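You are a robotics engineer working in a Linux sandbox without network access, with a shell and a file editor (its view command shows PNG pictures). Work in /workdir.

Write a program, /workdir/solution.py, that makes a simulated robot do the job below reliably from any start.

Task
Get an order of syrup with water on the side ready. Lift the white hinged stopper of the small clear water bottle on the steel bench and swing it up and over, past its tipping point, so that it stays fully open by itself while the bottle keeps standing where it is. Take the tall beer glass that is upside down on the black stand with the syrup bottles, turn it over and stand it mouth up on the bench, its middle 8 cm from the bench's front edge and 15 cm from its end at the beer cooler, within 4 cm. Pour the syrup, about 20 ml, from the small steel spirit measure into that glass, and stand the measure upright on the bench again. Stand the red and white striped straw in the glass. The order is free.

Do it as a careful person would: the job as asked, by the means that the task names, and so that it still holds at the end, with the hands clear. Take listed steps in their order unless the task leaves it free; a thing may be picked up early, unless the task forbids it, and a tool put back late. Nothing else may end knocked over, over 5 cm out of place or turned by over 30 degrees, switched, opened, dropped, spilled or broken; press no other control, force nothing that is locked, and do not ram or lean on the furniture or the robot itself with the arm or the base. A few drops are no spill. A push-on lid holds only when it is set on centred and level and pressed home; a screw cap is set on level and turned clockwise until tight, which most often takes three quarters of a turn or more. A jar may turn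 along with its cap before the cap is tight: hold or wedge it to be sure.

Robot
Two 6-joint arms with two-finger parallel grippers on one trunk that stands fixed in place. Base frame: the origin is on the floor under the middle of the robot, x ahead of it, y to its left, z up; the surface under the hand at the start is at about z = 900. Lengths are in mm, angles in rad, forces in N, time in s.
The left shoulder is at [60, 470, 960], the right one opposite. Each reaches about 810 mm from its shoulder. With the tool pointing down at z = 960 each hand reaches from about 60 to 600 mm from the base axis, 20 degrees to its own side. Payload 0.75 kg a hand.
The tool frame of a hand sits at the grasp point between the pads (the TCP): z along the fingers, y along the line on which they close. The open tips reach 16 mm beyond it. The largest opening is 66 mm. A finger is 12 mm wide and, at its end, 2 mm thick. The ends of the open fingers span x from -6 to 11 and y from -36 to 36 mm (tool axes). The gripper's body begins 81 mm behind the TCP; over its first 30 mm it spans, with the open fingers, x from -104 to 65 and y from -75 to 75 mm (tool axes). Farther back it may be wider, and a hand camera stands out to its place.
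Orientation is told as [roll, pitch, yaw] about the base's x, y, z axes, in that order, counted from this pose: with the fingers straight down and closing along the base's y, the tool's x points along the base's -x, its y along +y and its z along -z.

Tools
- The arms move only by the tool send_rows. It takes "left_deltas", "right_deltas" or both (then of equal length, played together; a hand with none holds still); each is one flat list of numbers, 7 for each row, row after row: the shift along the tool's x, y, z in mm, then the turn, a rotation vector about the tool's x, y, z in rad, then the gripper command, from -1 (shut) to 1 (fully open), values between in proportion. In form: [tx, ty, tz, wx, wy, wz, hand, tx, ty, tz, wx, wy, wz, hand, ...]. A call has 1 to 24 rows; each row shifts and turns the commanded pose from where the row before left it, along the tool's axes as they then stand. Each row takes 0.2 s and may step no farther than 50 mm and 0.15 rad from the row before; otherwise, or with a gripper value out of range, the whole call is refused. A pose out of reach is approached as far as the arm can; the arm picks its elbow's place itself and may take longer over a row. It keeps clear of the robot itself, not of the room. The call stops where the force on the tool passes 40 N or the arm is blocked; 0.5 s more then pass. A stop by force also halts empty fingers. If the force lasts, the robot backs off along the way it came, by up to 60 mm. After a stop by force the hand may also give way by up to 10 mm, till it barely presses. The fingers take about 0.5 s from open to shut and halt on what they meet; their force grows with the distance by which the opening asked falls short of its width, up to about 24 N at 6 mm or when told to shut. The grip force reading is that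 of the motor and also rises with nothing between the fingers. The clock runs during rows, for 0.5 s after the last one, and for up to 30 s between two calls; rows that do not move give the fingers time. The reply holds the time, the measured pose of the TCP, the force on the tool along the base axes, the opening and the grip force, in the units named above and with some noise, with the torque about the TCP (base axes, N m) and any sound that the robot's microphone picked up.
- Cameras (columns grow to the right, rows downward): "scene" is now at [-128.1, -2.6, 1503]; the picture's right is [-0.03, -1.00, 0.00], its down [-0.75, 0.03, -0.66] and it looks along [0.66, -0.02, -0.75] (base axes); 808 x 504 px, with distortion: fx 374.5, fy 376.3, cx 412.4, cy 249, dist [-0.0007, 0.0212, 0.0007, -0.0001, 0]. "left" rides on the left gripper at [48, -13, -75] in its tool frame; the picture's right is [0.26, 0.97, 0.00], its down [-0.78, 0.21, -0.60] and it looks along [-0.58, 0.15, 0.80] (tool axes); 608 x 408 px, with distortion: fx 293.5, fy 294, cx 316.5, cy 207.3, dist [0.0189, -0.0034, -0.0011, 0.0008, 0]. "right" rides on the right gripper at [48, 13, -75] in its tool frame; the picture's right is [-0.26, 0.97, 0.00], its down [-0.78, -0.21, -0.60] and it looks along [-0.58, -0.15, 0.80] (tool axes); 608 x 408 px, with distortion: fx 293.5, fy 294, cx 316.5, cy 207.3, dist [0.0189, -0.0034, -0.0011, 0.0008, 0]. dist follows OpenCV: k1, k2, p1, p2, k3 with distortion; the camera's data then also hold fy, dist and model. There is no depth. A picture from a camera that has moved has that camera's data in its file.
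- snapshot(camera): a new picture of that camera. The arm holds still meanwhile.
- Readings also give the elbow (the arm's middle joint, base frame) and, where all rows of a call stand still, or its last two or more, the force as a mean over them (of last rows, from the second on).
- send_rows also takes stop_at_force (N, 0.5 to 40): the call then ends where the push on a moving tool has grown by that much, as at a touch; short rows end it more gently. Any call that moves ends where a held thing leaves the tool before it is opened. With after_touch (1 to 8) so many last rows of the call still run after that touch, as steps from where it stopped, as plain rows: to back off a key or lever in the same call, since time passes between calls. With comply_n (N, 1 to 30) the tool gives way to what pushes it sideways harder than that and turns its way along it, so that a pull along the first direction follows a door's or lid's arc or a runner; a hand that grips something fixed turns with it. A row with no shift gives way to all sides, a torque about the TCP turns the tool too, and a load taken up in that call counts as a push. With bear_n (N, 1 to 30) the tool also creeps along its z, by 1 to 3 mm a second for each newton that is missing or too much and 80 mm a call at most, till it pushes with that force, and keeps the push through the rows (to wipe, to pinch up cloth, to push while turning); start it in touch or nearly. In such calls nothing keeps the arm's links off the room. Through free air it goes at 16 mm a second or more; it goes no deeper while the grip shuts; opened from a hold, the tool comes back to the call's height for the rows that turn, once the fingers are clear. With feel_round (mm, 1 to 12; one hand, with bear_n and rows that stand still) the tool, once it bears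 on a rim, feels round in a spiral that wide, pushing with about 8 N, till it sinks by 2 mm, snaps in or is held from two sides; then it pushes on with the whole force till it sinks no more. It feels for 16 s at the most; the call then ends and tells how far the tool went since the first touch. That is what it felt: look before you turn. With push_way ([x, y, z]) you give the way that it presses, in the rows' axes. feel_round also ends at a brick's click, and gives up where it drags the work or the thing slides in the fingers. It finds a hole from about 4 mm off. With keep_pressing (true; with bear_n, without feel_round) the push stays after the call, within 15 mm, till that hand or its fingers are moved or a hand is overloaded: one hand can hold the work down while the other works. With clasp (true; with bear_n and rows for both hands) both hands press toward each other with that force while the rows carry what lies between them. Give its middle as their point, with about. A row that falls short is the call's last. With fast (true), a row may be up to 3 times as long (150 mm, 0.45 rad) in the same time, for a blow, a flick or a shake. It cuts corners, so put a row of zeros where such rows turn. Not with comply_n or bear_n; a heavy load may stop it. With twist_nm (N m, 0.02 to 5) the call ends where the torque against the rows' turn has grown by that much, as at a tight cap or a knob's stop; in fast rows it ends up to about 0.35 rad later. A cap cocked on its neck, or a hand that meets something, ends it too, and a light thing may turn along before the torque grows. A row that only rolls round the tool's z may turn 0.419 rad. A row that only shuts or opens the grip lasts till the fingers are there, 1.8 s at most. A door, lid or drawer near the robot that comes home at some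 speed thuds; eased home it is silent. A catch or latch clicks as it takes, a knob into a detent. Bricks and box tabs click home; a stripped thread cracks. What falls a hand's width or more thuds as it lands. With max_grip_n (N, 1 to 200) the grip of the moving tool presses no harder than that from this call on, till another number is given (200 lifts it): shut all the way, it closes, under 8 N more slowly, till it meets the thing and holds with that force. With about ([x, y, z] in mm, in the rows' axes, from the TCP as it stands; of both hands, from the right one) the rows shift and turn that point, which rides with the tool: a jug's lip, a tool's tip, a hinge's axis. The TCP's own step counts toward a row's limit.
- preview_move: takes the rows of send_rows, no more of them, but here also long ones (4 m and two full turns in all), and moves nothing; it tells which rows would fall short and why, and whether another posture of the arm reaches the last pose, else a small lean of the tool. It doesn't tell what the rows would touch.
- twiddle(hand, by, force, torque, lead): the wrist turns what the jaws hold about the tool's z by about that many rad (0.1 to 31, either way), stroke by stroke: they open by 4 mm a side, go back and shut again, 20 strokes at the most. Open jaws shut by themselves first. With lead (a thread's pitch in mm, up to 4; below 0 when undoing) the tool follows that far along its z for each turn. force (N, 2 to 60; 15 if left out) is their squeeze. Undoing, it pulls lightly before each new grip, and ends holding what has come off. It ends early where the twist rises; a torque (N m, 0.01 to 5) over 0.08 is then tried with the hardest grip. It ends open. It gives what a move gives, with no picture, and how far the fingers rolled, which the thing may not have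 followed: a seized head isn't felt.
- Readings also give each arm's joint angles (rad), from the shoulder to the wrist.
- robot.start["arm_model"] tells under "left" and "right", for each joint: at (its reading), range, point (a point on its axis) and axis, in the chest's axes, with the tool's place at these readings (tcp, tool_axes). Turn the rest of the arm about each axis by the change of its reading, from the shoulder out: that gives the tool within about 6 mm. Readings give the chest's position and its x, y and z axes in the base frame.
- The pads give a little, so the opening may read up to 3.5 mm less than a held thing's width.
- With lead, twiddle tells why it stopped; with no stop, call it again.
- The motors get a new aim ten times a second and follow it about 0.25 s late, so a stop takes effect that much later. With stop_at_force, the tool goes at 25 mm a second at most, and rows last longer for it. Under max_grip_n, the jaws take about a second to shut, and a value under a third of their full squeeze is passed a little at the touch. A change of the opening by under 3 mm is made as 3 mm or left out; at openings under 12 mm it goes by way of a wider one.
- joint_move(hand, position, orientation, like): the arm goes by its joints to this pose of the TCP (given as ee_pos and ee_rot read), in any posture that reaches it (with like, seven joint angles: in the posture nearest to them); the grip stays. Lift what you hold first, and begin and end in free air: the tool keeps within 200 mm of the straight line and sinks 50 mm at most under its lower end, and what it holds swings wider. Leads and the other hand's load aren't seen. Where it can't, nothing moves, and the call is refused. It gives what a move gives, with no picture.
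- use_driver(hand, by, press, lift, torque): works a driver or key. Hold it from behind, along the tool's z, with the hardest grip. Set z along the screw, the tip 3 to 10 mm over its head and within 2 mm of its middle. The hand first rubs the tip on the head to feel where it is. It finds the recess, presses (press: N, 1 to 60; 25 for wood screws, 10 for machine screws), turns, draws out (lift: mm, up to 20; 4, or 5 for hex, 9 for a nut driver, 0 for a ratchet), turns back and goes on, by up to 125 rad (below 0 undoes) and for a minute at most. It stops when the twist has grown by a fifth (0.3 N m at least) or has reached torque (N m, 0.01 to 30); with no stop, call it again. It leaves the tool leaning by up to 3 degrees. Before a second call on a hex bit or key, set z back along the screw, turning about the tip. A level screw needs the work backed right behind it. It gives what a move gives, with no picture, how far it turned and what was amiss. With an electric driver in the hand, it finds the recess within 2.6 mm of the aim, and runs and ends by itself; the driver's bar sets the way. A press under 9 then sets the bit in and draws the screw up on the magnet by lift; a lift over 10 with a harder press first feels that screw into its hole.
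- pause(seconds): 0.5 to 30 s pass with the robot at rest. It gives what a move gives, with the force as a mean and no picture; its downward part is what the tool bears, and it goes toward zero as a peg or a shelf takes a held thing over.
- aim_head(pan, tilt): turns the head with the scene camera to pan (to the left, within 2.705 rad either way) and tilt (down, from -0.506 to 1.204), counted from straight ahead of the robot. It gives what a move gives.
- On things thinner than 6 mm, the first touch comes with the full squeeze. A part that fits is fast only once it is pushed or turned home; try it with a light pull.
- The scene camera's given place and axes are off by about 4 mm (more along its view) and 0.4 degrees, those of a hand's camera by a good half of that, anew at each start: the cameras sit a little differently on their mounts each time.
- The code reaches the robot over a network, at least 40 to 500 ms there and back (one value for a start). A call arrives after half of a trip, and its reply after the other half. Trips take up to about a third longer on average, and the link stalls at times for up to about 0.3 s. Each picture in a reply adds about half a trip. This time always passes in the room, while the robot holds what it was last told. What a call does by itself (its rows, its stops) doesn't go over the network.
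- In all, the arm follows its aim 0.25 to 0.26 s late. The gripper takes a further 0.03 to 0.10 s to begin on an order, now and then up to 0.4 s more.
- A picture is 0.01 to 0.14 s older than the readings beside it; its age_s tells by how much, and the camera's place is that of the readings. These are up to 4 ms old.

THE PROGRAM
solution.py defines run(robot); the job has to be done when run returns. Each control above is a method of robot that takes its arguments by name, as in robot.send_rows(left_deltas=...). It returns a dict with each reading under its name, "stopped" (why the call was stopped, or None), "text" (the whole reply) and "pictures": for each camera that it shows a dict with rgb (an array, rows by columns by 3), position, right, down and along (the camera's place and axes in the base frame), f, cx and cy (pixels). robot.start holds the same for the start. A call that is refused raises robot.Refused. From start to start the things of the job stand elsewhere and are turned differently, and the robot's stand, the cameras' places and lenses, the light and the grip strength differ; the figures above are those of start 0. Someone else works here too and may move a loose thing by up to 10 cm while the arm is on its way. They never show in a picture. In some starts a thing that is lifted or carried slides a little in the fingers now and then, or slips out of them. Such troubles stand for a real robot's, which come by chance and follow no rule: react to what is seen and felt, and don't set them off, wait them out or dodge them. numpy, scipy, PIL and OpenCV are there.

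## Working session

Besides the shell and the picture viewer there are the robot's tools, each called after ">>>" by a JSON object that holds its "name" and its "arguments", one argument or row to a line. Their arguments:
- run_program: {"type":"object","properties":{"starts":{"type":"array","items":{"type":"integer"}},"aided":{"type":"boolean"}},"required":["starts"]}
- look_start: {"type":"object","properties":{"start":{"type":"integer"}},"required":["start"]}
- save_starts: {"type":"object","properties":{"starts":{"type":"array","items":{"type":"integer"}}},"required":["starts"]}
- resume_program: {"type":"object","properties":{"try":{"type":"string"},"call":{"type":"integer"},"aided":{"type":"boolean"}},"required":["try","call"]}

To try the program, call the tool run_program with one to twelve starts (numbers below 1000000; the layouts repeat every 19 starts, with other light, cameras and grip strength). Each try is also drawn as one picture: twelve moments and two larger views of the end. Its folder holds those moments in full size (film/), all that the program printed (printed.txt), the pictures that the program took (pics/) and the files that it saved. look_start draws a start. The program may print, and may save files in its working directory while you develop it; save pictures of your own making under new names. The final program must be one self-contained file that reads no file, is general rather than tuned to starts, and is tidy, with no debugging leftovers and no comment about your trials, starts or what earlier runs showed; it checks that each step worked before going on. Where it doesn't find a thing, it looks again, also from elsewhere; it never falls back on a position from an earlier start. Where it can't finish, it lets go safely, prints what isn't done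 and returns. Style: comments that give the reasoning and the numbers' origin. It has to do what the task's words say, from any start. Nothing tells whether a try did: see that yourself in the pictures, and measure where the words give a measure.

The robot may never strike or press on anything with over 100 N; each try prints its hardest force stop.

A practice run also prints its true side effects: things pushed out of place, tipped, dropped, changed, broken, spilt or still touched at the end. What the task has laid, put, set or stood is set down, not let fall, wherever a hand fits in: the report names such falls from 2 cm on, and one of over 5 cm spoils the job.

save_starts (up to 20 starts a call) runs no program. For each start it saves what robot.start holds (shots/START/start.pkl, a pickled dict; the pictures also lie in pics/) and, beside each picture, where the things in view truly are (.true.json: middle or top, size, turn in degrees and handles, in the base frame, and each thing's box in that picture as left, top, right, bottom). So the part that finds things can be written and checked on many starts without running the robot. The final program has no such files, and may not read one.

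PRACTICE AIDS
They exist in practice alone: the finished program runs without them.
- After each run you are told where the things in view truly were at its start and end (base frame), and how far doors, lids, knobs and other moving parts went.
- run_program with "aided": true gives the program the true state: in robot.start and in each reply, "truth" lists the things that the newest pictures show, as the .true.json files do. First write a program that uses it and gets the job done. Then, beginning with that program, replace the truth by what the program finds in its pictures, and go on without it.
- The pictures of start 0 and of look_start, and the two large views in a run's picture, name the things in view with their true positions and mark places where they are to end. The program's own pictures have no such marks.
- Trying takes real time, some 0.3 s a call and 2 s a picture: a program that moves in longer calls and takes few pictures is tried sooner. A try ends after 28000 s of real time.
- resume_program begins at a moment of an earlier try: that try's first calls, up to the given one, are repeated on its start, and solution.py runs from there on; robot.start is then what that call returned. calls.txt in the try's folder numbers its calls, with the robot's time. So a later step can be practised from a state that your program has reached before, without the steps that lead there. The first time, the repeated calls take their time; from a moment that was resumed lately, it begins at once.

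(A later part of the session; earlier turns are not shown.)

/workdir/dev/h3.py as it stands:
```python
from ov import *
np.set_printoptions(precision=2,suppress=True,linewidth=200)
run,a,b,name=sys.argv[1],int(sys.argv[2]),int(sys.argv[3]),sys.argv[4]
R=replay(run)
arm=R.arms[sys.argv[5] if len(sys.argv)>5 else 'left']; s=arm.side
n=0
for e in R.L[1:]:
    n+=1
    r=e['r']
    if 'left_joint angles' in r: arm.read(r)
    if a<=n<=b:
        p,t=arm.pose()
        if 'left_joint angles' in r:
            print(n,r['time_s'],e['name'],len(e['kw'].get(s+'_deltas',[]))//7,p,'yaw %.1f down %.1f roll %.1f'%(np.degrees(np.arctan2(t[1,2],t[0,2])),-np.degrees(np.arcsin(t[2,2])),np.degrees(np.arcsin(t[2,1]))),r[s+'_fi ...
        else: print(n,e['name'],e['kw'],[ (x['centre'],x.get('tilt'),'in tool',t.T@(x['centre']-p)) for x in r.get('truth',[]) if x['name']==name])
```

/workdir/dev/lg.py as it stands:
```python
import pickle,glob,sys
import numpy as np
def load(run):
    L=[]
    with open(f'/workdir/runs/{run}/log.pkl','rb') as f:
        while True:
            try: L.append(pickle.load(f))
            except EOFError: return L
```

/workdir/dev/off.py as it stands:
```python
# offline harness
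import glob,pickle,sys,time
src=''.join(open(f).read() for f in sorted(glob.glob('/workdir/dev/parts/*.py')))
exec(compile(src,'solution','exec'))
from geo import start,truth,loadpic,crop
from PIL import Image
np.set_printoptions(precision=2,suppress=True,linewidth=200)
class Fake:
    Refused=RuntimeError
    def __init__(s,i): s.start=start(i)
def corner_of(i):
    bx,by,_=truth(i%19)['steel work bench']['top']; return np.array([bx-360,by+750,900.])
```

```bash
cd /workdir/dev; python3 h3.py 019_start0 95 125 'tall beer glass' | grep -v match | cut -c1-250; echo; python3 h3.py 019_start0 156 215 'tall beer glass' | grep -v match | cut -c1-250; ls ../runs/019_start0/pics | tr '\n' ' '
```

```text
95 snapshot {'camera': 'left'} [([538.0, 401.0, 979.0], 180, 'in tool', array([ 34.64,   3.74, 134.47]))]
96 265.4 send_rows 9 [478.52 325.94 990.86] yaw 50.6 down -3.4 roll 0.6 65.5 0.0 [3.6, -2.5, 4.4] None
97 266.6 send_rows 1 [478.55 325.94 990.9 ] yaw 50.5 down -3.5 roll 0.7 57.5 0.1 [3.8, -4.7, 3.1] None
98 268.8 send_rows 6 [500.26 352.1  993.58] yaw 50.6 down -3.6 roll 0.5 57.5 0.0 [3.7, -4.9, -7.2] None
99 270.1 send_rows 2 [503.09 349.6  995.44] yaw 49.6 down -4.0 roll 0.1 57.5 0.1 [-2.8, 1.7, -7.3] None
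100 snapshot {'camera': 'left'} [([538.0, 401.0, 979.0], 180, 'in tool', array([20.75,  6.7 , 60.46]))]
101 275.2 send_rows 8 [522.87 375.13 999.79] yaw 50.0 down -4.3 roll -0.1 57.5 0.0 [5.6, -5.1, -6.7] None
102 277.8 send_rows 8 [539.36 394.73 999.86] yaw 49.9 down -3.9 roll -0.3 57.5 0.0 [-3.2, 1.1, -2.5] None
103 279.9 send_rows 5 [ 539.85  394.38 1000.96] yaw 49.8 down -3.8 roll -0.3 48.3 24.2 [-6.6, 2.7, 0.2] None
104 282.4 send_rows 5 [ 541.17  395.58 1023.91] yaw 50.0 down -3.6 roll -0.4 46.2 23.6 [3.9, -4.5, -9.8] None
105 285.6 send_rows 11 [ 470.92  311.58 1018.6 ] yaw 49.9 down -4.2 roll -0.7 46.2 23.4 [-8.4, 10.4, 2.5] None
106 287.2 send_rows 3 [ 476.87  308.62 1066.56] yaw 49.3 down -3.5 roll -9.5 46.2 23.3 [-2.3, 0.5, -10.7] None
107 291.7 send_rows 18 [ 244.77  210.95 1118.02] yaw 8.1 down -1.4 roll -3.6 46.2 23.2 [1.0, -14.8, -3.4] None
108 293.3 send_rows 3 [ 251.81  206.23 1104.32] yaw 10.2 down 0.2 roll 0.2 46.2 23.3 [-2.1, 13.2, -4.1] None
109 299.2 send_rows 24 [ 252.38  204.76 1104.19] yaw 10.2 down 0.2 roll 42.3 46.2 23.2 [1.4, 0.4, -3.1] None
110 302.3 send_rows 11 [ 252.37  204.81 1104.2 ] yaw 10.2 down 0.2 roll 0.3 46.2 23.2 [0.1, -5.1, 0.3] None
111 snapshot {'camera': 'left'} [([262.0, 207.0, 1146.0], 9, 'in tool', array([41.83, -0.2 ,  9.72]))]
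112 311.6 send_rows 2 [ 252.5   206.55 1104.4 ] yaw 10.0 down 0.2 roll 0.0 46.2 23.2 [0.5, -14.4, -4.5] None
113 313.2 send_rows 3 [ 252.5   206.82 1104.91] yaw 10.0 down 0.2 roll 9.9 46.2 24.5 [0.7, -7.6, -4.0] None
114 315.8 send_rows 8 [ 251.92  206.   1104.3 ] yaw 10.0 down 0.1 roll 42.0 46.2 23.7 [-0.1, 13.6, -3.1] None
115 318.7 send_rows 10 [ 251.66  205.01 1103.99] yaw 9.9 down 0.0 roll 85.8 46.2 23.6 [1.6, 10.8, -5.0] None
116 321.7 send_rows 10 [ 251.58  205.05 1104.76] yaw 10.1 down 0.2 roll 48.7 46.2 23.4 [1.0, -7.6, -6.5] None
117 324.2 send_rows 8 [ 251.57  206.56 1104.11] yaw 10.1 down 0.2 roll 14.1 46.2 23.6 [-0.7, -10.7, -3.5] None
118 326.0 send_rows 4 [ 251.85  206.83 1104.07] yaw 10.1 down 0.2 roll 0.2 46.2 23.9 [-2.0, -5.8, -4.7] None
119 327.6 send_rows 3 [ 244.35  211.15 1119.66] yaw 7.9 down -1.6 roll -3.8 46.2 23.0 [1.6, -14.1, -3.4] None
120 329.8 send_rows 6 [ 299.78  214.67 1114.05] yaw 18.9 down -2.2 roll -5.2 46.2 23.5 [-4.3, 14.0, -3.2] None
121 332.8 send_rows 10 [ 414.44  258.56 1088.65] yaw 38.5 down -3.1 roll -8.2 46.2 23.2 [-9.6, 12.7, -2.0] None
122 335.0 send_rows 6 [ 477.73  307.78 1068.85] yaw 49.0 down -3.7 roll -10.2 46.2 23.4 [-11.3, 11.0, -1.6] None
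123 336.5 send_rows 3 [ 470.07  310.91 1018.6 ] yaw 49.7 down -3.7 roll -0.4 46.2 23.1 [3.7, -3.2, 3.7] None
124 338.3 send_rows 4 [ 499.75  347.44 1023.35] yaw 50.0 down -4.0 roll -0.7 46.2 23.3 [10.7, -11.4, -5.2] None
125 340.3 send_rows 5 [ 538.32  394.87 1023.37] yaw 49.9 down -3.6 roll 0.0 46.2 23.1 [-7.9, 3.1, -5.5] None

156 428.0 send_rows 24 [ 480.81  326.   1076.29] yaw 50.3 down 36.4 roll 1.9 65.9 0.1 [3.1, -2.9, 6.8] None
157 429.5 send_rows 2 [ 483.7   326.2  1075.85] yaw 50.2 down 35.4 roll 0.7 65.9 0.0 [2.3, -2.5, 6.2] None
158 snapshot {'camera': 'left'} [([532.0, 401.0, 979.0], 180, 'in tool', array([ 27.93,  10.43, 128.13]))]
159 433.6 send_rows 9 [472.86 324.35 990.81] yaw 50.7 down -4.1 roll 0.7 65.9 0.1 [4.1, -3.4, 4.1] None
160 435.0 send_rows 1 [472.   324.13 990.34] yaw 50.4 down -4.4 roll 0.7 58.0 0.2 [2.6, -2.5, 3.7] None
161 437.4 send_rows 6 [495.38 352.48 996.04] yaw 50.0 down -3.9 roll 0.0 58.0 0.1 [8.2, -8.8, -6.3] None
162 438.7 send_rows 2 [497.45 349.53 994.26] yaw 50.1 down -4.1 roll -0.1 58.0 0.0 [-10.5, 10.7, 3.9] None
163 440.1 send_rows 2 [496.2  349.54 998.02] yaw 50.1 down -4.0 roll -0.3 58.0 0.0 [12.5, -9.2, -7.7] None
164 441.4 send_rows 2 [495.44 349.66 997.12] yaw 50.0 down -4.0 roll -0.4 58.0 0.1 [6.4, -6.6, 0.7] None
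165 442.8 send_rows 2 [496.11 350.7  994.88] yaw 49.8 down -4.2 roll 0.7 58.0 0.1 [-0.1, -1.0, 3.7] None
166 snapshot {'camera': 'left'} [([532.0, 401.0, 979.0], 180, 'in tool', array([20.36,  4.81, 60.28]))]
167 447.8 send_rows 8 [514.8 378.7 998.2] yaw 50.3 down -4.0 roll -0.0 58.0 0.1 [5.7, -5.0, -7.2] None
168 450.4 send_rows 8 [ 531.84  396.22 1000.46] yaw 50.0 down -3.8 roll -0.4 58.0 0.1 [-11.1, 5.3, 4.1] None
169 452.6 send_rows 5 [532.95 396.38 999.91] yaw 49.9 down -4.0 roll -0.3 47.9 23.8 [-10.0, 6.1, 4.1] None
170 454.6 send_rows 5 [ 533.38  397.22 1020.52] yaw 50.2 down -3.7 roll 0.1 47.9 23.9 [-3.1, 0.3, -11.9] None
171 457.8 send_rows 11 [ 463.38  312.26 1019.38] yaw 50.0 down -4.5 roll -1.0 46.0 24.2 [-8.8, 10.6, 5.7] None
172 460.1 send_rows 3 [ 471.67  309.3  1067.2 ] yaw 49.2 down -3.6 roll -9.9 47.7 24.1 [-3.7, 2.4, -10.1] None
173 464.6 send_rows 18 [ 244.84  210.81 1117.16] yaw 8.5 down -1.1 roll -3.9 47.2 23.5 [1.6, -15.3, -2.8] None
174 466.0 send_rows 2 [ 252.51  204.94 1100.71] yaw 10.0 down 0.5 roll 0.6 47.2 22.9 [-1.9, 13.0, -4.9] None
175 471.9 send_rows 24 [ 252.99  205.73 1106.68] yaw 10.2 down 0.1 roll 43.2 47.2 23.2 [0.9, -1.5, -7.6] None
176 475.1 send_rows 11 [ 253.    205.62 1108.25] yaw 10.2 down -0.1 roll 1.0 47.2 23.3 [-0.7, -9.7, -6.1] None
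177 snapshot {'camera': 'left'} [([252.0, 204.0, 1186.0], 7, 'in tool', array([77.71,  2.81, -1.2 ]))]
178 481.9 send_rows 17 [329.17  81.8  996.36] yaw 15.5 down 29.8 roll -0.9 47.2 23.3 [-4.8, 18.6, -3.2] None
179 snapshot {'camera': 'left'} [([368.0, 89.0, 1063.0], 23, 'in tool', array([77.42,  2.13,  1.03]))]
180 snapshot {'camera': 'left'} [([368.0, 89.0, 1063.0], 23, 'in tool', array([77.42,  2.13,  1.03]))]
181 488.7 send_rows 9 [332.24  85.12 977.46] yaw 15.2 down 62.0 roll 0.1 47.2 23.1 [-4.0, 4.5, -8.8] None
182 490.2 send_rows 2 [333.36  82.91 976.73] yaw 14.3 down 62.6 roll 0.3 47.2 23.4 [-8.2, 16.1, -5.6] None
183 491.7 send_rows 3 [334.02  84.7  971.55] yaw 15.3 down 62.3 roll -0.2 47.2 23.0 [1.1, -4.2, 5.2] None
184 493.7 send_rows 5 [332.66  84.01 961.9 ] yaw 15.3 down 62.3 roll -0.2 47.2 23.1 [3.1, -4.5, 4.7] None
185 495.1 send_rows 2 [332.72  83.54 958.06] yaw 15.7 down 62.4 roll -0.4 47.2 23.6 [1.6, -3.9, 4.5] None
186 496.5 send_rows 2 [332.59  82.77 955.64] yaw 14.8 down 62.5 roll -0.1 47.2 23.2 [0.8, -4.9, 5.0] None
187 498.1 send_rows 3 [334.6   84.86 950.78] yaw 15.1 down 62.4 roll 0.1 47.2 23.0 [1.7, -3.4, 5.3] None
188 499.6 send_rows 3 [333.26  83.43 946.2 ] yaw 15.1 down 62.4 roll -0.0 47.2 22.7 [1.5, -2.6, 4.4] None
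189 501.0 send_rows 2 [332.06  84.08 941.67] yaw 15.2 down 62.5 roll -0.2 47.2 23.3 [1.3, -4.2, 4.3] None
190 502.4 send_rows 2 [332.09  83.92 940.74] yaw 15.3 down 62.5 roll -0.2 47.2 22.7 [-7.4, 13.8, -3.7] None
191 503.7 send_rows 2 [331.44  83.73 945.92] yaw 15.3 down 62.8 roll -0.2 47.2 22.9 [0.0, -3.7, -9.0] None
192 505.1 send_rows 2 [332.91  83.72 950.68] yaw 14.9 down 62.4 roll 0.0 47.2 23.3 [0.1, 1.0, -11.4] None
193 506.4 send_rows 2 [333.21  83.8  955.69] yaw 15.3 down 62.6 roll -0.1 47.2 23.8 [-0.8, 1.4, -12.3] None
194 507.8 send_rows 2 [333.17  83.08 958.66] yaw 15.4 down 62.8 roll -0.2 47.2 23.2 [-1.8, 1.4, -11.7] None
195 509.2 send_rows 2 [334.13  83.02 963.88] yaw 14.4 down 62.4 roll 0.3 47.2 22.7 [1.7, -1.4, -10.9] None
196 510.5 send_rows 2 [332.18  83.29 969.8 ] yaw 15.1 down 62.3 roll 0.0 47.2 23.0 [-0.4, 2.5, -12.2] None
197 511.9 send_rows 2 [331.92  84.63 975.3 ] yaw 16.0 down 62.7 roll -0.3 47.2 22.9 [-1.1, 1.3, -12.1] None
198 513.3 send_rows 2 [333.4   82.11 978.82] yaw 14.2 down 62.4 roll 0.5 47.2 23.0 [2.3, -8.7, -5.8] None
199 514.9 send_rows 3 [332.52  83.33 984.13] yaw 14.9 down 54.2 roll 0.1 47.2 23.3 [6.7, -14.0, 1.0] None
200 517.3 send_rows 7 [ 328.83   81.66 1000.34] yaw 15.2 down 29.5 roll -0.5 47.2 23.0 [0.9, 0.5, 2.4] None
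201 519.1 send_rows 4 [ 312.7   107.33 1023.19] yaw 13.5 down 23.5 roll 0.7 47.2 23.3 [4.8, -17.4, -4.2] None
202 521.2 send_rows 6 [ 273.8   168.8  1076.94] yaw 11.3 down 8.4 roll 1.1 47.2 23.5 [2.7, -15.1, -2.9] None
203 523.0 send_rows 4 [ 253.13  205.7  1104.13] yaw 10.0 down 0.0 roll -0.0 47.2 23.5 [0.8, -14.8, -3.9] None
204 524.6 send_rows 3 [ 252.59  206.34 1104.79] yaw 9.9 down -0.1 roll 9.9 47.2 23.4 [1.3, -8.9, -5.9] None
205 527.2 send_rows 8 [ 251.59  206.46 1104.59] yaw 10.0 down 0.2 roll 42.5 47.2 23.2 [0.0, 11.9, -4.5] None
206 530.3 send_rows 10 [ 251.93  204.45 1102.64] yaw 9.9 down 0.4 roll 86.1 47.2 22.9 [-1.2, 9.2, -1.9] None
207 533.3 send_rows 10 [ 252.52  205.07 1100.44] yaw 10.0 down 0.5 roll 49.7 47.2 23.5 [-1.6, -5.7, 2.0] None
208 535.9 send_rows 8 [ 253.1   205.34 1099.58] yaw 10.0 down 0.5 roll 15.0 47.2 23.5 [-2.1, -0.1, -0.7] None
209 537.7 send_rows 4 [ 252.54  206.28 1105.57] yaw 10.0 down -0.2 roll 0.5 47.2 22.9 [1.2, 1.3, -12.1] None
210 539.4 send_rows 3 [ 244.98  210.98 1120.22] yaw 8.1 down -2.1 roll -4.0 47.2 22.7 [1.0, -14.5, -2.7] None
211 541.5 send_rows 6 [ 298.3   214.44 1114.7 ] yaw 18.7 down -2.5 roll -5.5 47.2 22.6 [-3.5, 13.6, -2.8] None
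212 544.5 send_rows 10 [ 411.33  259.72 1088.6 ] yaw 38.8 down -3.2 roll -8.2 47.2 23.5 [-9.3, 12.6, -3.0] None
213 546.7 send_rows 6 [ 467.91  309.15 1069.35] yaw 49.0 down -3.9 roll -10.6 47.2 23.1 [-11.8, 9.9, -0.2] None
214 548.5 send_rows 4 [ 462.17  314.96 1012.78] yaw 50.3 down -3.6 roll 0.1 47.2 22.9 [2.9, -2.7, 3.1] None
215 550.3 send_rows 4 [ 491.96  348.99 1017.42] yaw 50.2 down -3.4 roll 0.8 47.5 23.3 [9.8, -13.5, -8.6] None
000_left.json 000_left.png 000_right.json 000_right.png 000_scene.json 000_scene.png 002_scene.json 002_scene.png 006_left.json 006_left.png 009_left.json 009_left.png 012_left.json 012_left.png 015_left.json 015_left.png 018_left.json 018_left.png 022_left.json 022_left.png 028_right.json 028_right.png 032_right.json 032_right.png 035_right.json 035_right.png 038_right.json 038_right.png 042_right.json 042_right.png 048_scene.json 048_scene.png 049_left.json 049_left.png 050_right.json 050_right.png 058_scene.json 058_scene.png 059_right.json 059_right.png 061_scene.json 061_scene.png 062_right.json 062_right.png 086_scene.json 086_scene.png 087_left.json 087_left.png 088_right.json 088_right.png 093_left.json 093_left.png 096_left.json 096_left.png 102_left.json 102_left.png 105_left.json 105_left.png 114_left.json 114_left.png 121_left.json 121_left.png 126_left.json 126_left.png 139_left.json 139_left.png 174_scene.json 174_scene.png 175_left.json 175_left.png 176_right.json 176_right.png 178_left.json 178_left.png 181_right.json 181_right.png 186_left.json 186_left.png 192_left.json 192_left.png 200_left.json 200_left.png 213_left.json 213_left.png 215_left.json 215_left.png 216_left.json 216_left.png 275_scene.json 275_scene.png 276_left.json 276_left.png 277_right.json 277_right.png 279_left.json 279_left.png 282_right.json 282_right.png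 287_left.json 287_left.png 292_left.json 292_left.png 300_scene.json 300_scene.png 301_left.json 301_left.png 302_right.json 302_right.png 304_left.json 304_left.png 307_right.json 307_right.png 311_left.json 311_left.png 317_left.json 317_left.png 324_scene.json 324_scene.png 325_left.json 325_left.png 326_right.json 326_right.png 328_left.json 328_left.png 331_right.json 331_right.png 335_left.json 335_left.png 341_left.json 341_left.png 348_scene.json 348_scene.png 349_left.json 349_left.png 350_right.json 350_right.png 352_left.json 352_left.png 355_right.json 355_right.png 359_left.json 359_left.png 
```

```bash
cd /workdir/dev; cat h2.py; ls ../runs; python3 h2.py $(ls ../runs | grep -v '^00[12]') 2>&1 | cut -c1-260 | head -120
```

```text
import lg,sys,numpy as np
for run in sys.argv[1:]:
    L=lg.load(run); print(run)
    for side in('left','right'):
        cur=[]
        for n,e in enumerate(L):
            r=e['r']
            if side+'_finger_gap' in r:
                if r[side+'_grasp_force']>3 and r[side+'_finger_gap']>2: cur.append((n,r[side+'_finger_gap']))
                elif cur:
                    print('  ',side,e['tag'],cur[0][0],'-',cur[-1][0],' '.join('%.1f'%g for _,g in cur)); cur=[]
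            elif cur and 'truth' in r:
                for t in r['truth']:
                    if t['name']=='spirit measure' and side=='left' and cur[0][1]<30: print('        ',n,t['centre'],t['tilt'],t.get('foot_top_z'))
002_start1
003_start0
004_start0
005_start3
006_start3
007_start3
007_start8
008_start11
009_start0
010_start5
011_start0
011_start3
011_start7
012_start0
013_start0
014_start0
015_start0
016_start0
016_start11
016_start3
017_start0
017_start18
017_start3
017_start9
018_start0
019_start0
019_start100
019_start101
019_start102
019_start103
019_start104
019_start105
019_start106
Traceback (most recent call last):
  File "/workdir/dev/h2.py", line 3, in <module>
    L=lg.load(run); print(run)
  File "/workdir/dev/lg.py", line 5, in load
    with open(f'/workdir/runs/{run}/log.pkl','rb') as f:
         ~~~~^^^^^^^^^^^^^^^^^^^^^^^^^^^^^^^^^^^^^
FileNotFoundError: [Errno 2] No such file or directory: '/workdir/runs/003_start0/log.pkl'
```

```bash
cd /workdir/dev; cat mont.py; python3 mont.py 019_start0 '126_left,139_left,192_left,200_left,213_left,215_left' 3 608; ls ../pics | head
```

```text
import sys,glob,os
from PIL import Image, ImageDraw
import numpy as np
def mont(files,out,cols=3,w=608,gamma=0.7):
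    ims=[]
    for f in files:
        im=Image.open(f).convert('RGB'); im=im.resize((w,int(im.size[1]*w/im.size[0])),Image.LANCZOS)
        im=Image.fromarray((255*(np.array(im)/255.)**gamma).astype(np.uint8)); ImageDraw.Draw(im).text((4,4),os.path.basename(f),fill=(255,255,0)); ims.append(im)
    h=max(i.size[1] for i in ims); W=Image.new('RGB',(cols*w,h*((len(ims)+cols-1)//cols)))
    for n,im in enumerate(ims): W.paste(im,((n%cols)*w,(n//cols)*h))
    W.save(out)
if __name__=='__main__':
    run,pat=sys.argv[1:3]; cols=int(sys.argv[3]) if len(sys.argv)>3 else 3; w=int(sys.argv[4]) if len(sys.argv)>4 else 608
    fs=[]
    for p in pat.split(','): fs+=sorted(glob.glob(f'/workdir/runs/{run}*/pics/{p}.png'))
    print([os.path.basename(f) for f in fs]); mont(fs,'/workdir/pics/a.png',cols,w)
['126_left.png', '139_left.png', '192_left.png', '200_left.png', '213_left.png', '215_left.png']
a.png
b.png
m0.png
m1.png
m2.png
```

View /workdir/pics/a.png

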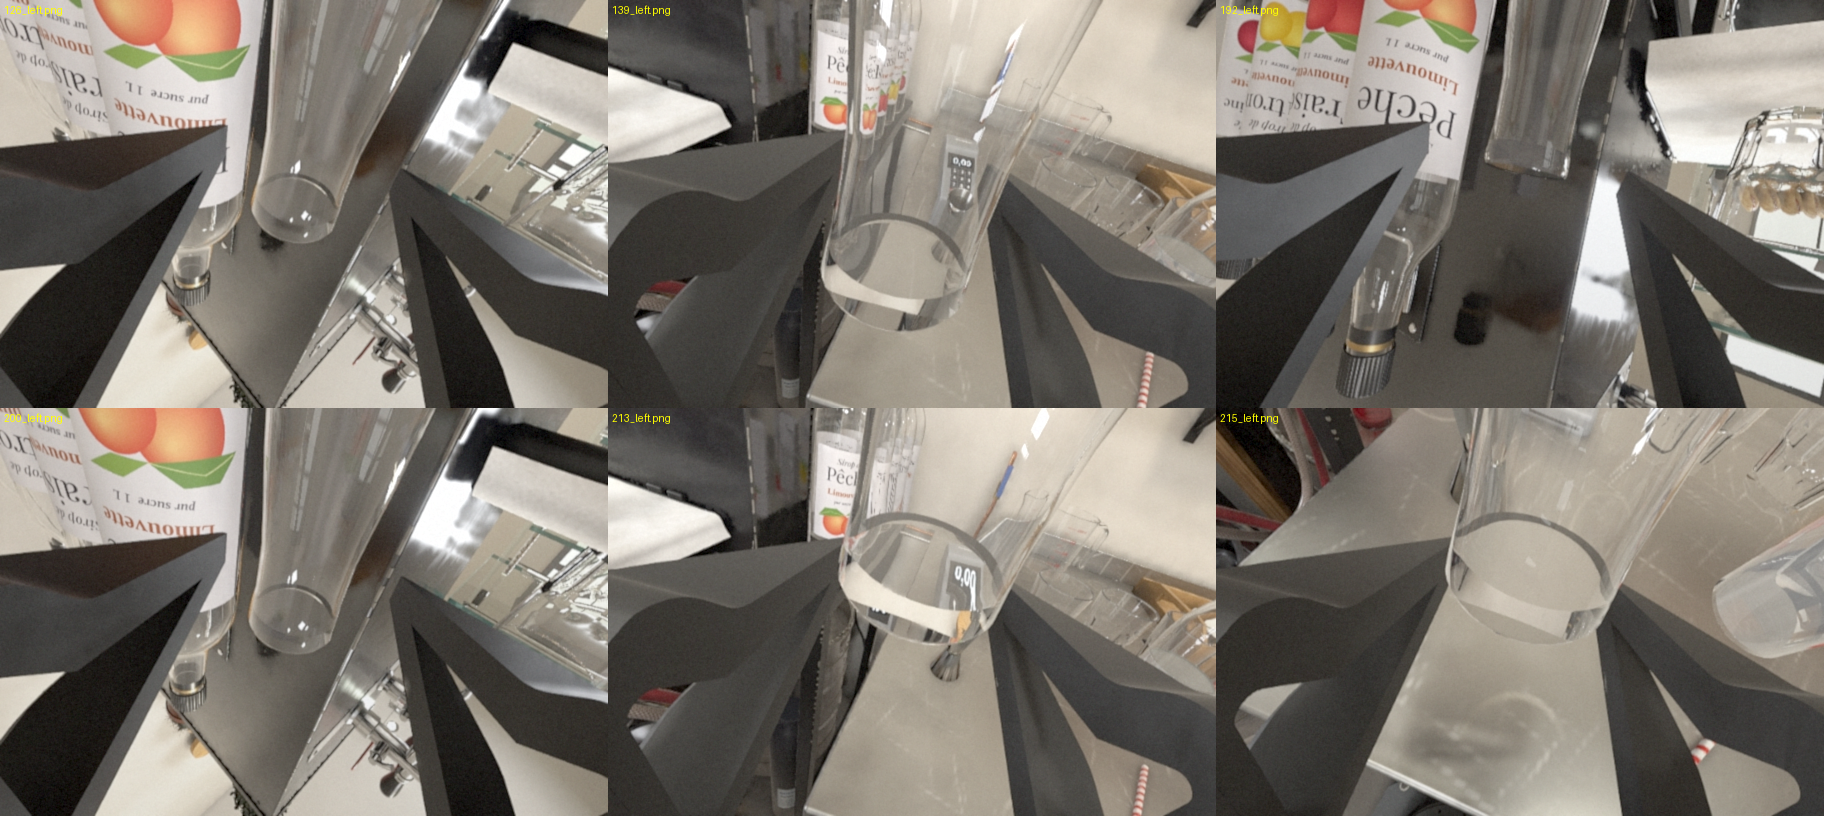

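```bash
cd /workdir/dev; python3 h2.py $(for r in $(ls ../runs); do [ -f ../runs/$r/log.pkl ] && echo $r; done) 2>&1 | grep -v '^         ' | cut -c1-260 | head -120
```

```text
004_start0
005_start3
006_start3
007_start3
007_start8
008_start11
009_start0
010_start5
011_start0
011_start3
011_start7
012_start0
013_start0
   right look 9 - 14 23.3 22.9 21.6 21.6 19.9
014_start0
   left look 10 - 27 46.8 46.6 46.2 46.2 45.8 45.6 45.4 45.4 45.4 45.4 45.1 45.1 45.1 45.1
   right look 12 - 25 23.3 23.3 22.3 22.3 22.1 21.0 20.6 20.2 19.9 19.7 18.3
015_start0
   left look 0 - 13 46.6 46.6 46.6 46.2 46.2 46.2 46.2 46.2 45.8 45.6 44.9 44.7 44.7
016_start0
   left stopper 47 - 51 52.5 52.5 52.5 52.5 51.0
   left glass 75 - 95 45.8 45.8 45.8 45.8 45.8 45.8 45.8 45.8 45.8 45.8 45.8 45.8 45.8 45.8 45.8
016_start11
   left stopper 45 - 53 45.9 45.9 45.9 45.9 45.9 45.9 45.9 45.9 45.4
   left glass 80 - 100 46.8 46.8 46.8 46.8 44.1 44.1 44.1 44.1 44.1 44.1 44.1 44.1 44.1 44.1 44.1
016_start3
   left stopper 44 - 49 44.0 44.0 44.0 44.0 44.0 43.7
   left glass 76 - 94 46.8 46.8 46.8 45.9 45.9 45.9 45.9 45.9 45.9 45.9 45.9 45.9 45.9
017_start0
   left stopper 47 - 51 44.7 44.7 44.7 44.7 43.3
   left glass 76 - 85 24.6 24.6 22.5 22.5 22.5 21.8 19.3 18.7 18.7
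   left glass 102 - 117 46.4 46.4 46.4 46.4 46.4 46.4 46.4 46.4 46.4 46.4 46.4 46.4 46.4 46.4
017_start18
   left stopper 45 - 49 43.8 43.8 43.8 43.8 43.0
   left glass 76 - 88 46.9 46.9 46.9 46.9 46.9 46.9 46.9 46.9 46.9 46.9 46.9
   left syrup 115 - 145 21.4 21.4 21.4 21.4 21.4 21.4 21.4 21.4 21.3 21.1 21.1 21.1 21.1 21.1 21.1 21.1 21.1 21.1 21.1 21.1
   right straw 173 - 187 5.0 5.0 5.0 5.0 5.0 5.0 5.0 5.0 5.0
017_start3
   left stopper 44 - 49 45.0 45.0 45.0 45.0 45.0 44.3
   left glass 71 - 87 47.7 47.7 47.7 47.7 47.7 47.7 47.4 46.8 46.8 46.8 46.8 46.8 46.8 46.8 46.5
   left syrup 112 - 139 22.6 22.6 22.6 22.6 22.6 22.6 22.3 22.3 22.3 22.3 22.3 20.5 20.5 20.5 20.5 20.5 20.1
   right straw 170 - 183 5.0 5.0 5.0 5.0 5.0 5.0 5.0 5.0
017_start9
   left stopper 50 - 58 44.6 44.6 44.6 44.6 44.6 44.6 44.6 44.6 44.3
   left glass 84 - 93 21.8 21.8 21.8 21.8 21.8 21.8 21.8 21.6 21.6
   left glass 110 - 125 46.8 46.8 46.8 46.8 46.8 46.8 46.8 46.8 46.8 46.8 46.8 46.8 46.8 46.8
   left syrup 149 - 179 23.8 23.8 23.8 23.8 23.8 23.6 23.6 23.6 23.6 23.4 23.4 23.4 23.4 23.4 23.4 23.4 23.4 23.4 23.2 23.2
   right straw 206 - 221 5.0 5.0 5.0 5.0 4.9 4.9 4.9 4.9 4.9 5.0
018_start0
019_start0
   left open_stopper 48 - 55 47.2 47.2 47.2 47.0 47.0 47.0 47.0 46.0
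   left stand_glass 77 - 88 22.5 22.5 20.4 20.4 20.4 20.4 20.4 20.4 20.4 20.2
   left stand_glass 103 - 133 48.3 46.2 46.2 46.2 46.2 46.2 46.2 46.2 46.2 46.2 46.2 46.2 46.2 46.2 46.2 46.2 46.2 46.2 46.2 46.2 46.2 46.2 46.2 46.2 46.2 45.8 45.8 45.8 47.0 47.0
   left stand_glass 169 - 226 47.9 47.9 46.0 47.7 47.2 47.2 47.2 47.2 47.2 47.2 47.2 47.2 47.2 47.2 47.2 47.2 47.2 47.2 47.2 47.2 47.2 47.2 47.2 47.2 47.2 47.2 47.2 47.2 47.2 47.2 47.2 47.2 47.2 47.2 47.2 47.2 47.2 47.2 47.2 47.2 47.2 47.2 47.2 47.5 47.5 47.5 
019_start100
   left open_stopper 49 - 54 46.2 46.2 46.2 46.2 46.2 45.3
   left stand_glass 79 - 88 21.7 21.7 21.7 21.7 21.7 21.7 21.7 21.7
   left stand_glass 102 - 117 48.0 48.0 48.0 48.0 48.0 48.0 48.0 48.0 48.0 48.0 48.0 48.0 48.0 48.0
   left pour_syrup 135 - 158 21.1 21.1 21.1 21.1 21.1 20.8 20.8 20.8 20.8 20.8 20.8 20.8 20.8 20.8 20.8 20.8 20.8
019_start101
   left open_stopper 52 - 58 44.2 44.2 44.2 44.2 44.2 44.0 42.2
   left stand_glass 84 - 100 46.6 46.6 46.6 46.6 46.6 46.6 46.6 46.6 46.6 46.6 46.6 46.6 46.6 46.6 46.6
   left pour_syrup 117 - 144 21.8 21.8 21.8 21.8 21.8 21.4 21.4 21.4 21.4 21.4 21.4 21.4 21.4 21.4 21.4 21.4 21.4 21.4 21.4 21.4 21.4
   right stand_straw 162 - 174 5.1 5.1 5.1 5.1 5.1 5.1 5.1 5.1 5.1 5.1 5.1
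019_start102
   left open_stopper 48 - 56 45.8 45.8 45.8 45.8 45.8 45.8 45.8 45.8 45.1
   left stand_glass 83 - 101 47.6 47.6 47.6 47.6 47.6 47.6 47.6 47.6 47.6 47.6 47.6 47.6 47.6 47.6 47.6 47.6
   left pour_syrup 120 - 147 22.0 22.0 22.0 20.6 20.6 20.6 20.6 20.6 20.6 20.6 20.6 20.6 20.6 20.6 20.6 20.6 20.6 20.6 20.6 20.3 20.3
   right stand_straw 167 - 179 4.9 4.9 4.9 4.9 4.9 4.9 4.9 4.9 4.9 4.9 4.9
019_start103
   left open_stopper 49 - 54 44.0 44.0 44.0 44.0 44.0 42.2
   left stand_glass 77 - 89 21.4 21.4 21.4 21.4 21.4 21.4 21.4 21.4 21.4 21.4 21.4
   left stand_glass 107 - 123 48.4 48.4 48.4 47.7 47.1 47.1 47.1 47.1 46.5 46.5 46.5 46.5 46.5 46.5
   left pour_syrup 143 - 169 21.7 21.7 21.4 21.4 21.4 21.1 21.1 21.1 20.8 20.8 20.8 20.8 20.8 20.8 20.8 20.8 20.8 20.8 20.8 20.8
   right stand_straw 186 - 200 5.0 5.0 5.0 5.0 5.0 5.0 5.0 5.0 5.0 5.0 5.0 5.0 5.0
019_start104
   left open_stopper 50 - 59 44.1 44.1 43.9 43.9 43.9 43.9 43.9 43.9 43.9 42.9
   left stand_glass 79 - 92 21.8 21.8 21.8 23.1 23.1 23.1 23.1 23.1 23.1 23.1 22.9
   left stand_glass 108 - 128 47.5 47.5 46.6 46.6 46.6 46.6 46.6 46.6 46.4 46.4 46.4 46.4 46.4 46.4 46.4 46.4 46.4 46.4
   left pour_syrup 146 - 170 21.8 21.8 21.8 21.8 21.8 21.6 21.6 21.6 21.4 21.4 21.4 21.4 21.4 21.4 21.4 21.4 21.4 21.4
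   right stand_straw 187 - 201 5.1 5.0 5.0 5.0 5.0 5.0 5.0 5.0 5.0 5.0 5.0 5.0 5.0
019_start105
   left open_stopper 49 - 54 46.8 46.8 46.8 46.8 46.8 46.2
   left stand_glass 78 - 95 48.3 48.3 48.3 48.3 48.3 48.3 48.3 48.3 48.3 48.3 48.3 48.3 48.3 48.3 48.3
   left pour_syrup 114 - 142 22.2 22.2 22.2 22.2 22.2 22.2 21.9 21.9 21.9 21.9 21.9 21.9 21.9 21.9 21.9 21.9 21.9 21.9 21.9 21.9 21.9 21.9
   right stand_straw 162 - 164 24.6 18.9 5.1
   right stand_straw 207 - 209 26.7 22.2 17.1
   right stand_straw 226 - 228 28.8 28.8 27.3
   right stand_straw 244 - 244 30.9
   right stand_straw 246 - 259 5.1 5.1 5.1 5.1 5.1 5.1 5.1 5.1 5.1 5.1 5.1 5.1
019_start106
   left open_stopper 49 - 55 47.8 47.8 47.8 47.8 47.8 47.8 47.2
   left stand_glass 82 - 96 48.0 48.0 48.0 48.0 48.0 48.0 48.0 48.0 48.0 48.0 48.0 48.0 48.0
   left pour_syrup 114 - 144 21.2 21.2 21.2 21.2 21.2 21.2 21.2 21.2 20.8 20.8 20.8 20.8 20.8 20.8 20.6 20.6 20.6 20.6 20.6 20.6 20.4
   right stand_straw 164 - 180 5.0 5.0 5.0 5.0 5.0 5.0 5.0 5.0 5.0 5.0 5.0 5.0 5.0 5.0 5.0
```

```bash
cd /workdir/dev; cat rp.py | head -60; for r in 100 101 102 103 104 105 106; do echo $r; grep -e "in hand" -e took -e "down " -e watch ../runs/019_start$r/printed.txt | cut -c1-130; done
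```

```text
# offline replay of a logged run: rebuilds arms, eyes, views
from off import *
import lg, os
class Rob:
    Refused=RuntimeError
class Replay:
    def __init__(s,run,calibrate=True,base=None):
        s.run=os.path.basename(sorted(glob.glob(f'/workdir/runs/{run}*'))[-1]); s.L=L=lg.load(s.run)
        files=sorted(glob.glob(f'/workdir/runs/{s.run}/pics/*.png'))
        s.files=files
        rob=Rob(); rob.start=dict(L[0]['r'])
        if base is None:
            for c in rob.start['pictures']: rob.start['pictures'][c]['rgb']=np.array(Image.open(f'/workdir/runs/{s.run}/pics/000_{c}.png').convert('RGB'))
            s.arms={k:Arm(rob,k) for k in('left','right')}; s.eyes=Eyes(rob,s.arms)
        else:
            s.arms=base.arms; s.eyes=base.eyes; s.eyes.robot=rob
        shots=[f for f in files if not os.path.basename(f).startswith('000')]
        n=sum(e['name']=='snapshot' for e in L); shots=shots[len(shots)-n:]
        s.views=[]; k=0; s.truth={}
        for e in L:
            r=e['r']
            if 'left_joint angles' in r:
                for a in s.arms.values():
                    old=a.reading; a.read(r); a.wrench=np.r_[r[a.side+'_force'],r[a.side+'_torque']]
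                    a.dirn=np.where(np.abs(a.reading-old)>0.005,np.sign(a.reading-old),getattr(a,'dirn',np.zeros(6)))
            for t in r.get('truth',[]): s.truth[t['name']]=t
            if e['name']=='snapshot':
                c=e['kw']['camera']; p=dict(r['pictures'][c]); p['rgb']=np.array(Image.open(shots[k]).convert('RGB'))
                rob.snapshot=lambda camera,p=p:{'pictures':{camera:p}}
                v=s.eyes.take(c); v.file=os.path.basename(shots[k]); v.tag=e['tag']; v.wrench=getattr(s.arms.get(c),'wrench',None); v.dirn=getattr(s.arms.get(c),'dirn',None); v.truth=dict(s.truth); v.gap=s.arms[c].gap if c!='scene' else None; k+=1; s.views.append(v)
                if calibrate and c=='scene' and s.eyes.calibration is None:
                    s.eyes.calibration=Calibration(s.arms,v,find_corner(v))
                elif calibrate and c!='scene' and s.eyes.calibration and e['tag'] in('','cal'): s.eyes.calibration.add(v)
        s.cal=s.eyes.calibration
        if s.cal:
            for v in s.views: s.cal.correct(v)
def report(cal):
    for view,rays,sr,w in cal.matches:
        cal.correct(view); t=at_height(cal.scene.place,sr@cal.scene.axes.T,TOP)
        m=cal._misses(view.place,view.axes,rays,t,w)
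        fit=least_squares(lambda v:cal._misses(view.place+v[3:],turn(v[:3])@view.axes,rays,t,w).ravel(),np.zeros(6),x_scale=[.01]*3+[3]*3)
        print(getattr(view,'file',''),len(rays),'rms %.2f free %.2f'%(np.sqrt((m**2).mean()),np.sqrt((fit.fun**2).mean())),'dpos',fit.x[3:],'drot',np.degrees(fit.x[:3]),view.joints)
def show(cal):
    v=cal.values*np.r_[1,1,1,57.3,57.3,57.3,np.tile([57.3]*6+[1]*3+[57.3]*6+[1]*3+[57.3]*3,2)]; print(v[:6]); print(v[6:27]); print(v[27:])
if __name__=='__main__':
    R=Replay(sys.argv[1]); report(R.cal); show(R.cal)
100
   took measure 21.7 [-0.69  2.37  0.28]
      in hand measure [-1.8  -0.05  1.19  1.44] 0.41 0.06
      in hand measure [ 0.1  -0.2  -0.57 -0.43] 0.32 0.3
      in hand measure [ 0.08 -0.06  0.4   0.68] 0.38 0.33
   down False [ 1.08  0.05 -0.05] 0.4603942139911193
   took glass 48.0 [ 1.61 -1.15  2.13]
      in hand glass [-2.68 -0.29  2.59 -0.09] 0.55 0.4
      in hand glass [ 0.11 -0.11  0.04 -0.05] 0.49 0.49
      in hand glass [ 0.   -0.27 -0.12 -0.33] 0.33 0.31
   down False [-1.04 -0.65 -0.79] 0.30181445008373575
   took measure 21.1 [-2.28  0.58  0.66]
      in hand measure [-2.11 -0.04  1.27  0.58] 0.35 0.05
      in hand measure [ 0.12 -0.08 -0.1   0.23] 0.31 0.31
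      in hand measure [-0.02 -0.27  0.24 -0.73] 0.33 0.3
      in hand measure [ 0.33  0.29 -0.82 -0.98] 0.3 0.26
      in hand measure [-0.11 -0.27  0.39  2.04] 0.33 0.31
      in hand measure [-0.19 -0.25  1.1   2.23] 0.33 0.27
   down False [ 1.77  0.5  -0.23] 1.8306415798496432
101
   took glass 46.6 [ 0.39 -0.7   0.22]
      in hand glass [ 1.83  0.23 -2.69  0.48] 0.51 0.42
      in hand glass [ 0.48  0.15 -0.35  0.01] 0.51 0.48
      in hand glass [-0.02  0.18  0.02 -0.03] 0.38 0.37
   down False [-1.9  -1.26 -0.87] 0.11706660959337362
   took measure 21.8 [0.07 0.19 0.38]
      in hand measure [0.41 0.04 1.17 1.39] 0.35 0.12
      in hand measure [-0.06  0.25  0.36 -0.82] 0.37 0.35
      in hand measure [ 0.11 -0.08 -0.15 -0.3 ] 0.36 0.35
      in hand measure [-0.06  0.1   0.09  0.51] 0.36 0.34
      in hand measure [ 0.11  0.1  -0.15  0.44] 0.4 0.38
      in hand measure [ 0.01  0.61  0.52 -0.52] 0.36 0.31
   down False [-1.04 -1.65 -0.45] 0.6669086428125482
   watch [-0.33 -0.19  1.21] 0.7521293909010377 0.85 {'name': 'paper straw', 'centre': [309.0, 122.0, 1188.0], 'size': [197.0, 6.0
   watch [-0.15 -0.06  2.53] 0.6731047453707215 0.84 {'name': 'paper straw', 'centre': [343.0, 138.0, 1016.0], 'size': [197.0, 6.0
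102
   took glass 47.6 [-3.8  -0.81 -0.17]
      in hand glass [-2.08 -0.73  1.4   0.67] 0.51 0.42
      in hand glass [-7.17 -0.11  5.06 -1.06] 0.48 0.43
      in hand glass [-0.56 -0.11  0.06  0.33] 0.51 0.51
      in hand glass [-1.45  0.11  0.48 -0.37] 0.37 0.33
   down False [ -0.86  -3.51 -10.27] 0.6295172125448285
   took measure 22.0 [-0.19 -1.74  0.34]
      in hand measure [-0.91 -0.53  2.37  0.51] 0.37 0.21
      in hand measure [2.47 0.14 0.5  0.6 ] 0.33 0.08
      in hand measure [0.18 0.07 0.16 0.42] 0.4 0.36
      in hand measure [-0.05  0.2  -0.35  0.47] 0.33 0.32
      in hand measure [ 0.11 -0.58  0.14  0.45] 0.4 0.37
      in hand measure [ 0.1  -0.39  0.06  0.74] 0.42 0.36
   down False [-0.87 -2.17  0.2 ] 0.6855640482234868
   watch [-0.    0.01  2.95] 0.8031978737991226 0.91 {'name': 'paper straw', 'centre': [312.0, 164.0, 1191.0], 'size': [197.0, 6.0
   watch [0.35 0.34 2.38] 0.2025316896443303 0.88 {'name': 'paper straw', 'centre': [341.0, 185.0, 1017.0], 'size': [197.0, 6.0, 6
103
   took measure 21.4 [-1.13  0.29 -0.68]
      in hand measure [-0.65 -0.19  1.2   0.56] 0.32 0.2
      in hand measure [-0.01 -0.07  0.07  0.  ] 0.31 0.31
      in hand measure [0.05 0.03 0.22 0.21] 0.32 0.3
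   down False [ 1.85 -0.73 -1.71] 0.6067933446555076
   took glass 48.4 [-0.54 -0.13  0.96]
      in hand glass [ 2.71 -0.65  1.93  0.56] 0.52 0.26
      in hand glass [ 3.95 -0.14  0.58  0.7 ] 0.48 0.33
      in hand glass [ 0.03 -0.2  -0.03  0.05] 0.49 0.49
      in hand glass [ 0.07 -0.01 -0.05  0.03] 0.49 0.49
   down False [-1.72 -3.49  0.53] 0.40828539111292017
   took measure 21.7 [-1.33  0.42 -0.55]
      in hand measure [-0.49 -0.09 -0.95 -2.93] 0.39 0.19
      in hand measure [ 0.4  -0.02  0.08  0.38] 0.26 0.18
      in hand measure [-0.18  0.7   1.86  1.85] 0.27 0.2
      in hand measure [ 0.23  0.24 -0.63  0.  ] 0.26 0.21
      in hand measure [ 0.35 -0.17 -1.04 -1.2 ] 0.28 0.26
      in hand measure [ 0.05 -0.29  0.86  0.94] 0.24 0.2
   down False [ 1.42 -0.76 -1.16] 0.6765177193542092
   watch [1.15 0.78 5.23] 0.7774462940354715 0.91 {'name': 'paper straw', 'centre': [367.0, 120.0, 1190.0], 'size': [197.0, 6.0, 6
   watch [-2.88 -2.13 -3.1 ] 1.0791808581905846 0.74 {'name': 'paper straw', 'centre': [393.0, 142.0, 1013.0], 'size': [197.0, 6.0
104
   took measure 21.8 [-0.95  1.88  0.87]
      in hand measure [-1.31  0.16  1.92  0.59] 0.48 0.19
      in hand measure [7.67 0.21 2.31 9.98] 0.26 -0.16
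      in hand measure [ 0.01  0.25  0.01 -0.  ] 0.28 0.27
      in hand measure [-0.66 -0.01  0.12 -0.1 ] 0.31 0.29
   down False [1.8  0.54 0.83] 0.6344707304384269
   took glass 47.5 [-2.22 -1.11  0.75]
      in hand glass [ 3.75 -0.15 -1.51 -0.22] 0.51 0.42
      in hand glass [-3.6   0.67  5.21  1.11] 0.45 0.24
      in hand glass [-0.35  0.77 -0.22  0.62] 0.47 0.42
      in hand glass [-0.97  0.8   0.08 -0.6 ] 0.5 0.36
   down False [-0.41 -1.36 -8.03] 0.2808892276692987
   took measure 21.8 [-0.38  1.1  -0.85]
      in hand measure [-1.21  0.11  1.46  0.93] 0.47 0.19
      in hand measure [-0.01  0.12 -0.05  0.07] 0.4 0.4
      in hand measure [ 0.12  0.    0.16 -1.21] 0.41 0.37
      in hand measure [ 0.08  0.11 -0.17  1.08] 0.4 0.36
      in hand measure [ 0.04  0.11  0.07 -0.24] 0.43 0.42
      in hand measure [0.08 0.07 0.18 0.93] 0.41 0.36
   down False [ 1.62  1.19 -0.45] 0.6649036743164474
   watch [-0.47 -0.34 -3.05] 0.24960113214305862 0.95 {'name': 'paper straw', 'centre': [363.0, 123.0, 1187.0], 'size': [197.0, 6.
   watch [ 2.01  1.5  -3.66] 0.5843362936820318 0.88 {'name': 'paper straw', 'centre': [393.0, 145.0, 1017.0], 'size': [197.0, 6.0
105
   took glass 48.3 [ 0.5  -0.78  0.76]
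      in hand glass [-3.24 -0.58  2.96  0.18] 0.54 0.36
      in hand glass [-3.81  0.3   3.46  1.18] 0.45 0.43
      in hand glass [-0.06  0.28  0.    0.06] 0.47 0.45
      in hand glass [ 0.01  0.24 -0.11  0.1 ] 0.41 0.39
   down False [ 0.02 -1.25 -4.14] 0.5342655385809005
   took measure 22.2 [-0.73  1.42 -0.52]
      in hand measure [-2.18 -0.27  1.11  0.79] 0.44 0.06
      in hand measure [ 0.1  -0.26 -0.09  0.27] 0.36 0.35
      in hand measure [ 0.06 -0.33  0.22 -0.99] 0.41 0.34
      in hand measure [ 0.19 -0.23 -0.23  1.41] 0.37 0.3
      in hand measure [ 0.02 -0.19  0.11 -0.36] 0.44 0.42
      in hand measure [-0.08 -0.3   0.3   0.54] 0.39 0.32
   down False [ 0.66 -0.39 -0.07] 0.29851132233275146
   watch [ 1.78  1.54 -0.46] 0.06138668352685308 0.95 {'name': 'paper straw', 'centre': [309.0, 117.0, 1188.0], 'size': [197.0, 6.
   watch [-0.36 -0.32  1.39] 0.15799559334023308 0.86 {'name': 'paper straw', 'centre': [338.0, 138.0, 1019.0], 'size': [197.0, 6.
106
   took glass 48.0 [ 0.21 -1.11  0.26]
      in hand glass [-3.94 -0.24  2.4   0.51] 0.45 0.34
      in hand glass [-0.08 -0.36  0.08  0.07] 0.46 0.43
      in hand glass [-1.27  0.06  0.56 -0.15] 0.33 0.32
   down False [ 0.66 -0.82 -3.5 ] 0.3323987203023511
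   took measure 21.2 [-0.52  0.66  1.19]
      in hand measure [-1.4  -0.33 -0.99 -2.09] 0.3 0.04
      in hand measure [-0.4   0.63  1.65  4.8 ] 0.25 0.21
      in hand measure [-0.02 -0.1  -0.01 -0.17] 0.28 0.28
      in hand measure [ 0.09 -0.33  0.02 -0.01] 0.25 0.22
      in hand measure [ 0.09  0.19  0.07 -0.45] 0.28 0.27
      in hand measure [ 0.14 -0.16 -0.01 -0.26] 0.32 0.3
      in hand measure [ 0.05 -0.16  0.36  1.14] 0.28 0.23
   down False [ 0.56  1.4  -0.8 ] 0.9569242089989805
   watch [-0.08 -0.07 -6.1 ] 0.14348467316187086 0.87 {'name': 'paper straw', 'centre': [409.0, 120.0, 1184.0], 'size': [197.0, 6.
   watch [0.09 0.08 4.83] 0.5656665632347093 0.85 {'name': 'paper straw', 'centre': [443.0, 141.0, 1020.0], 'size': [197.0, 6.0, 6
```

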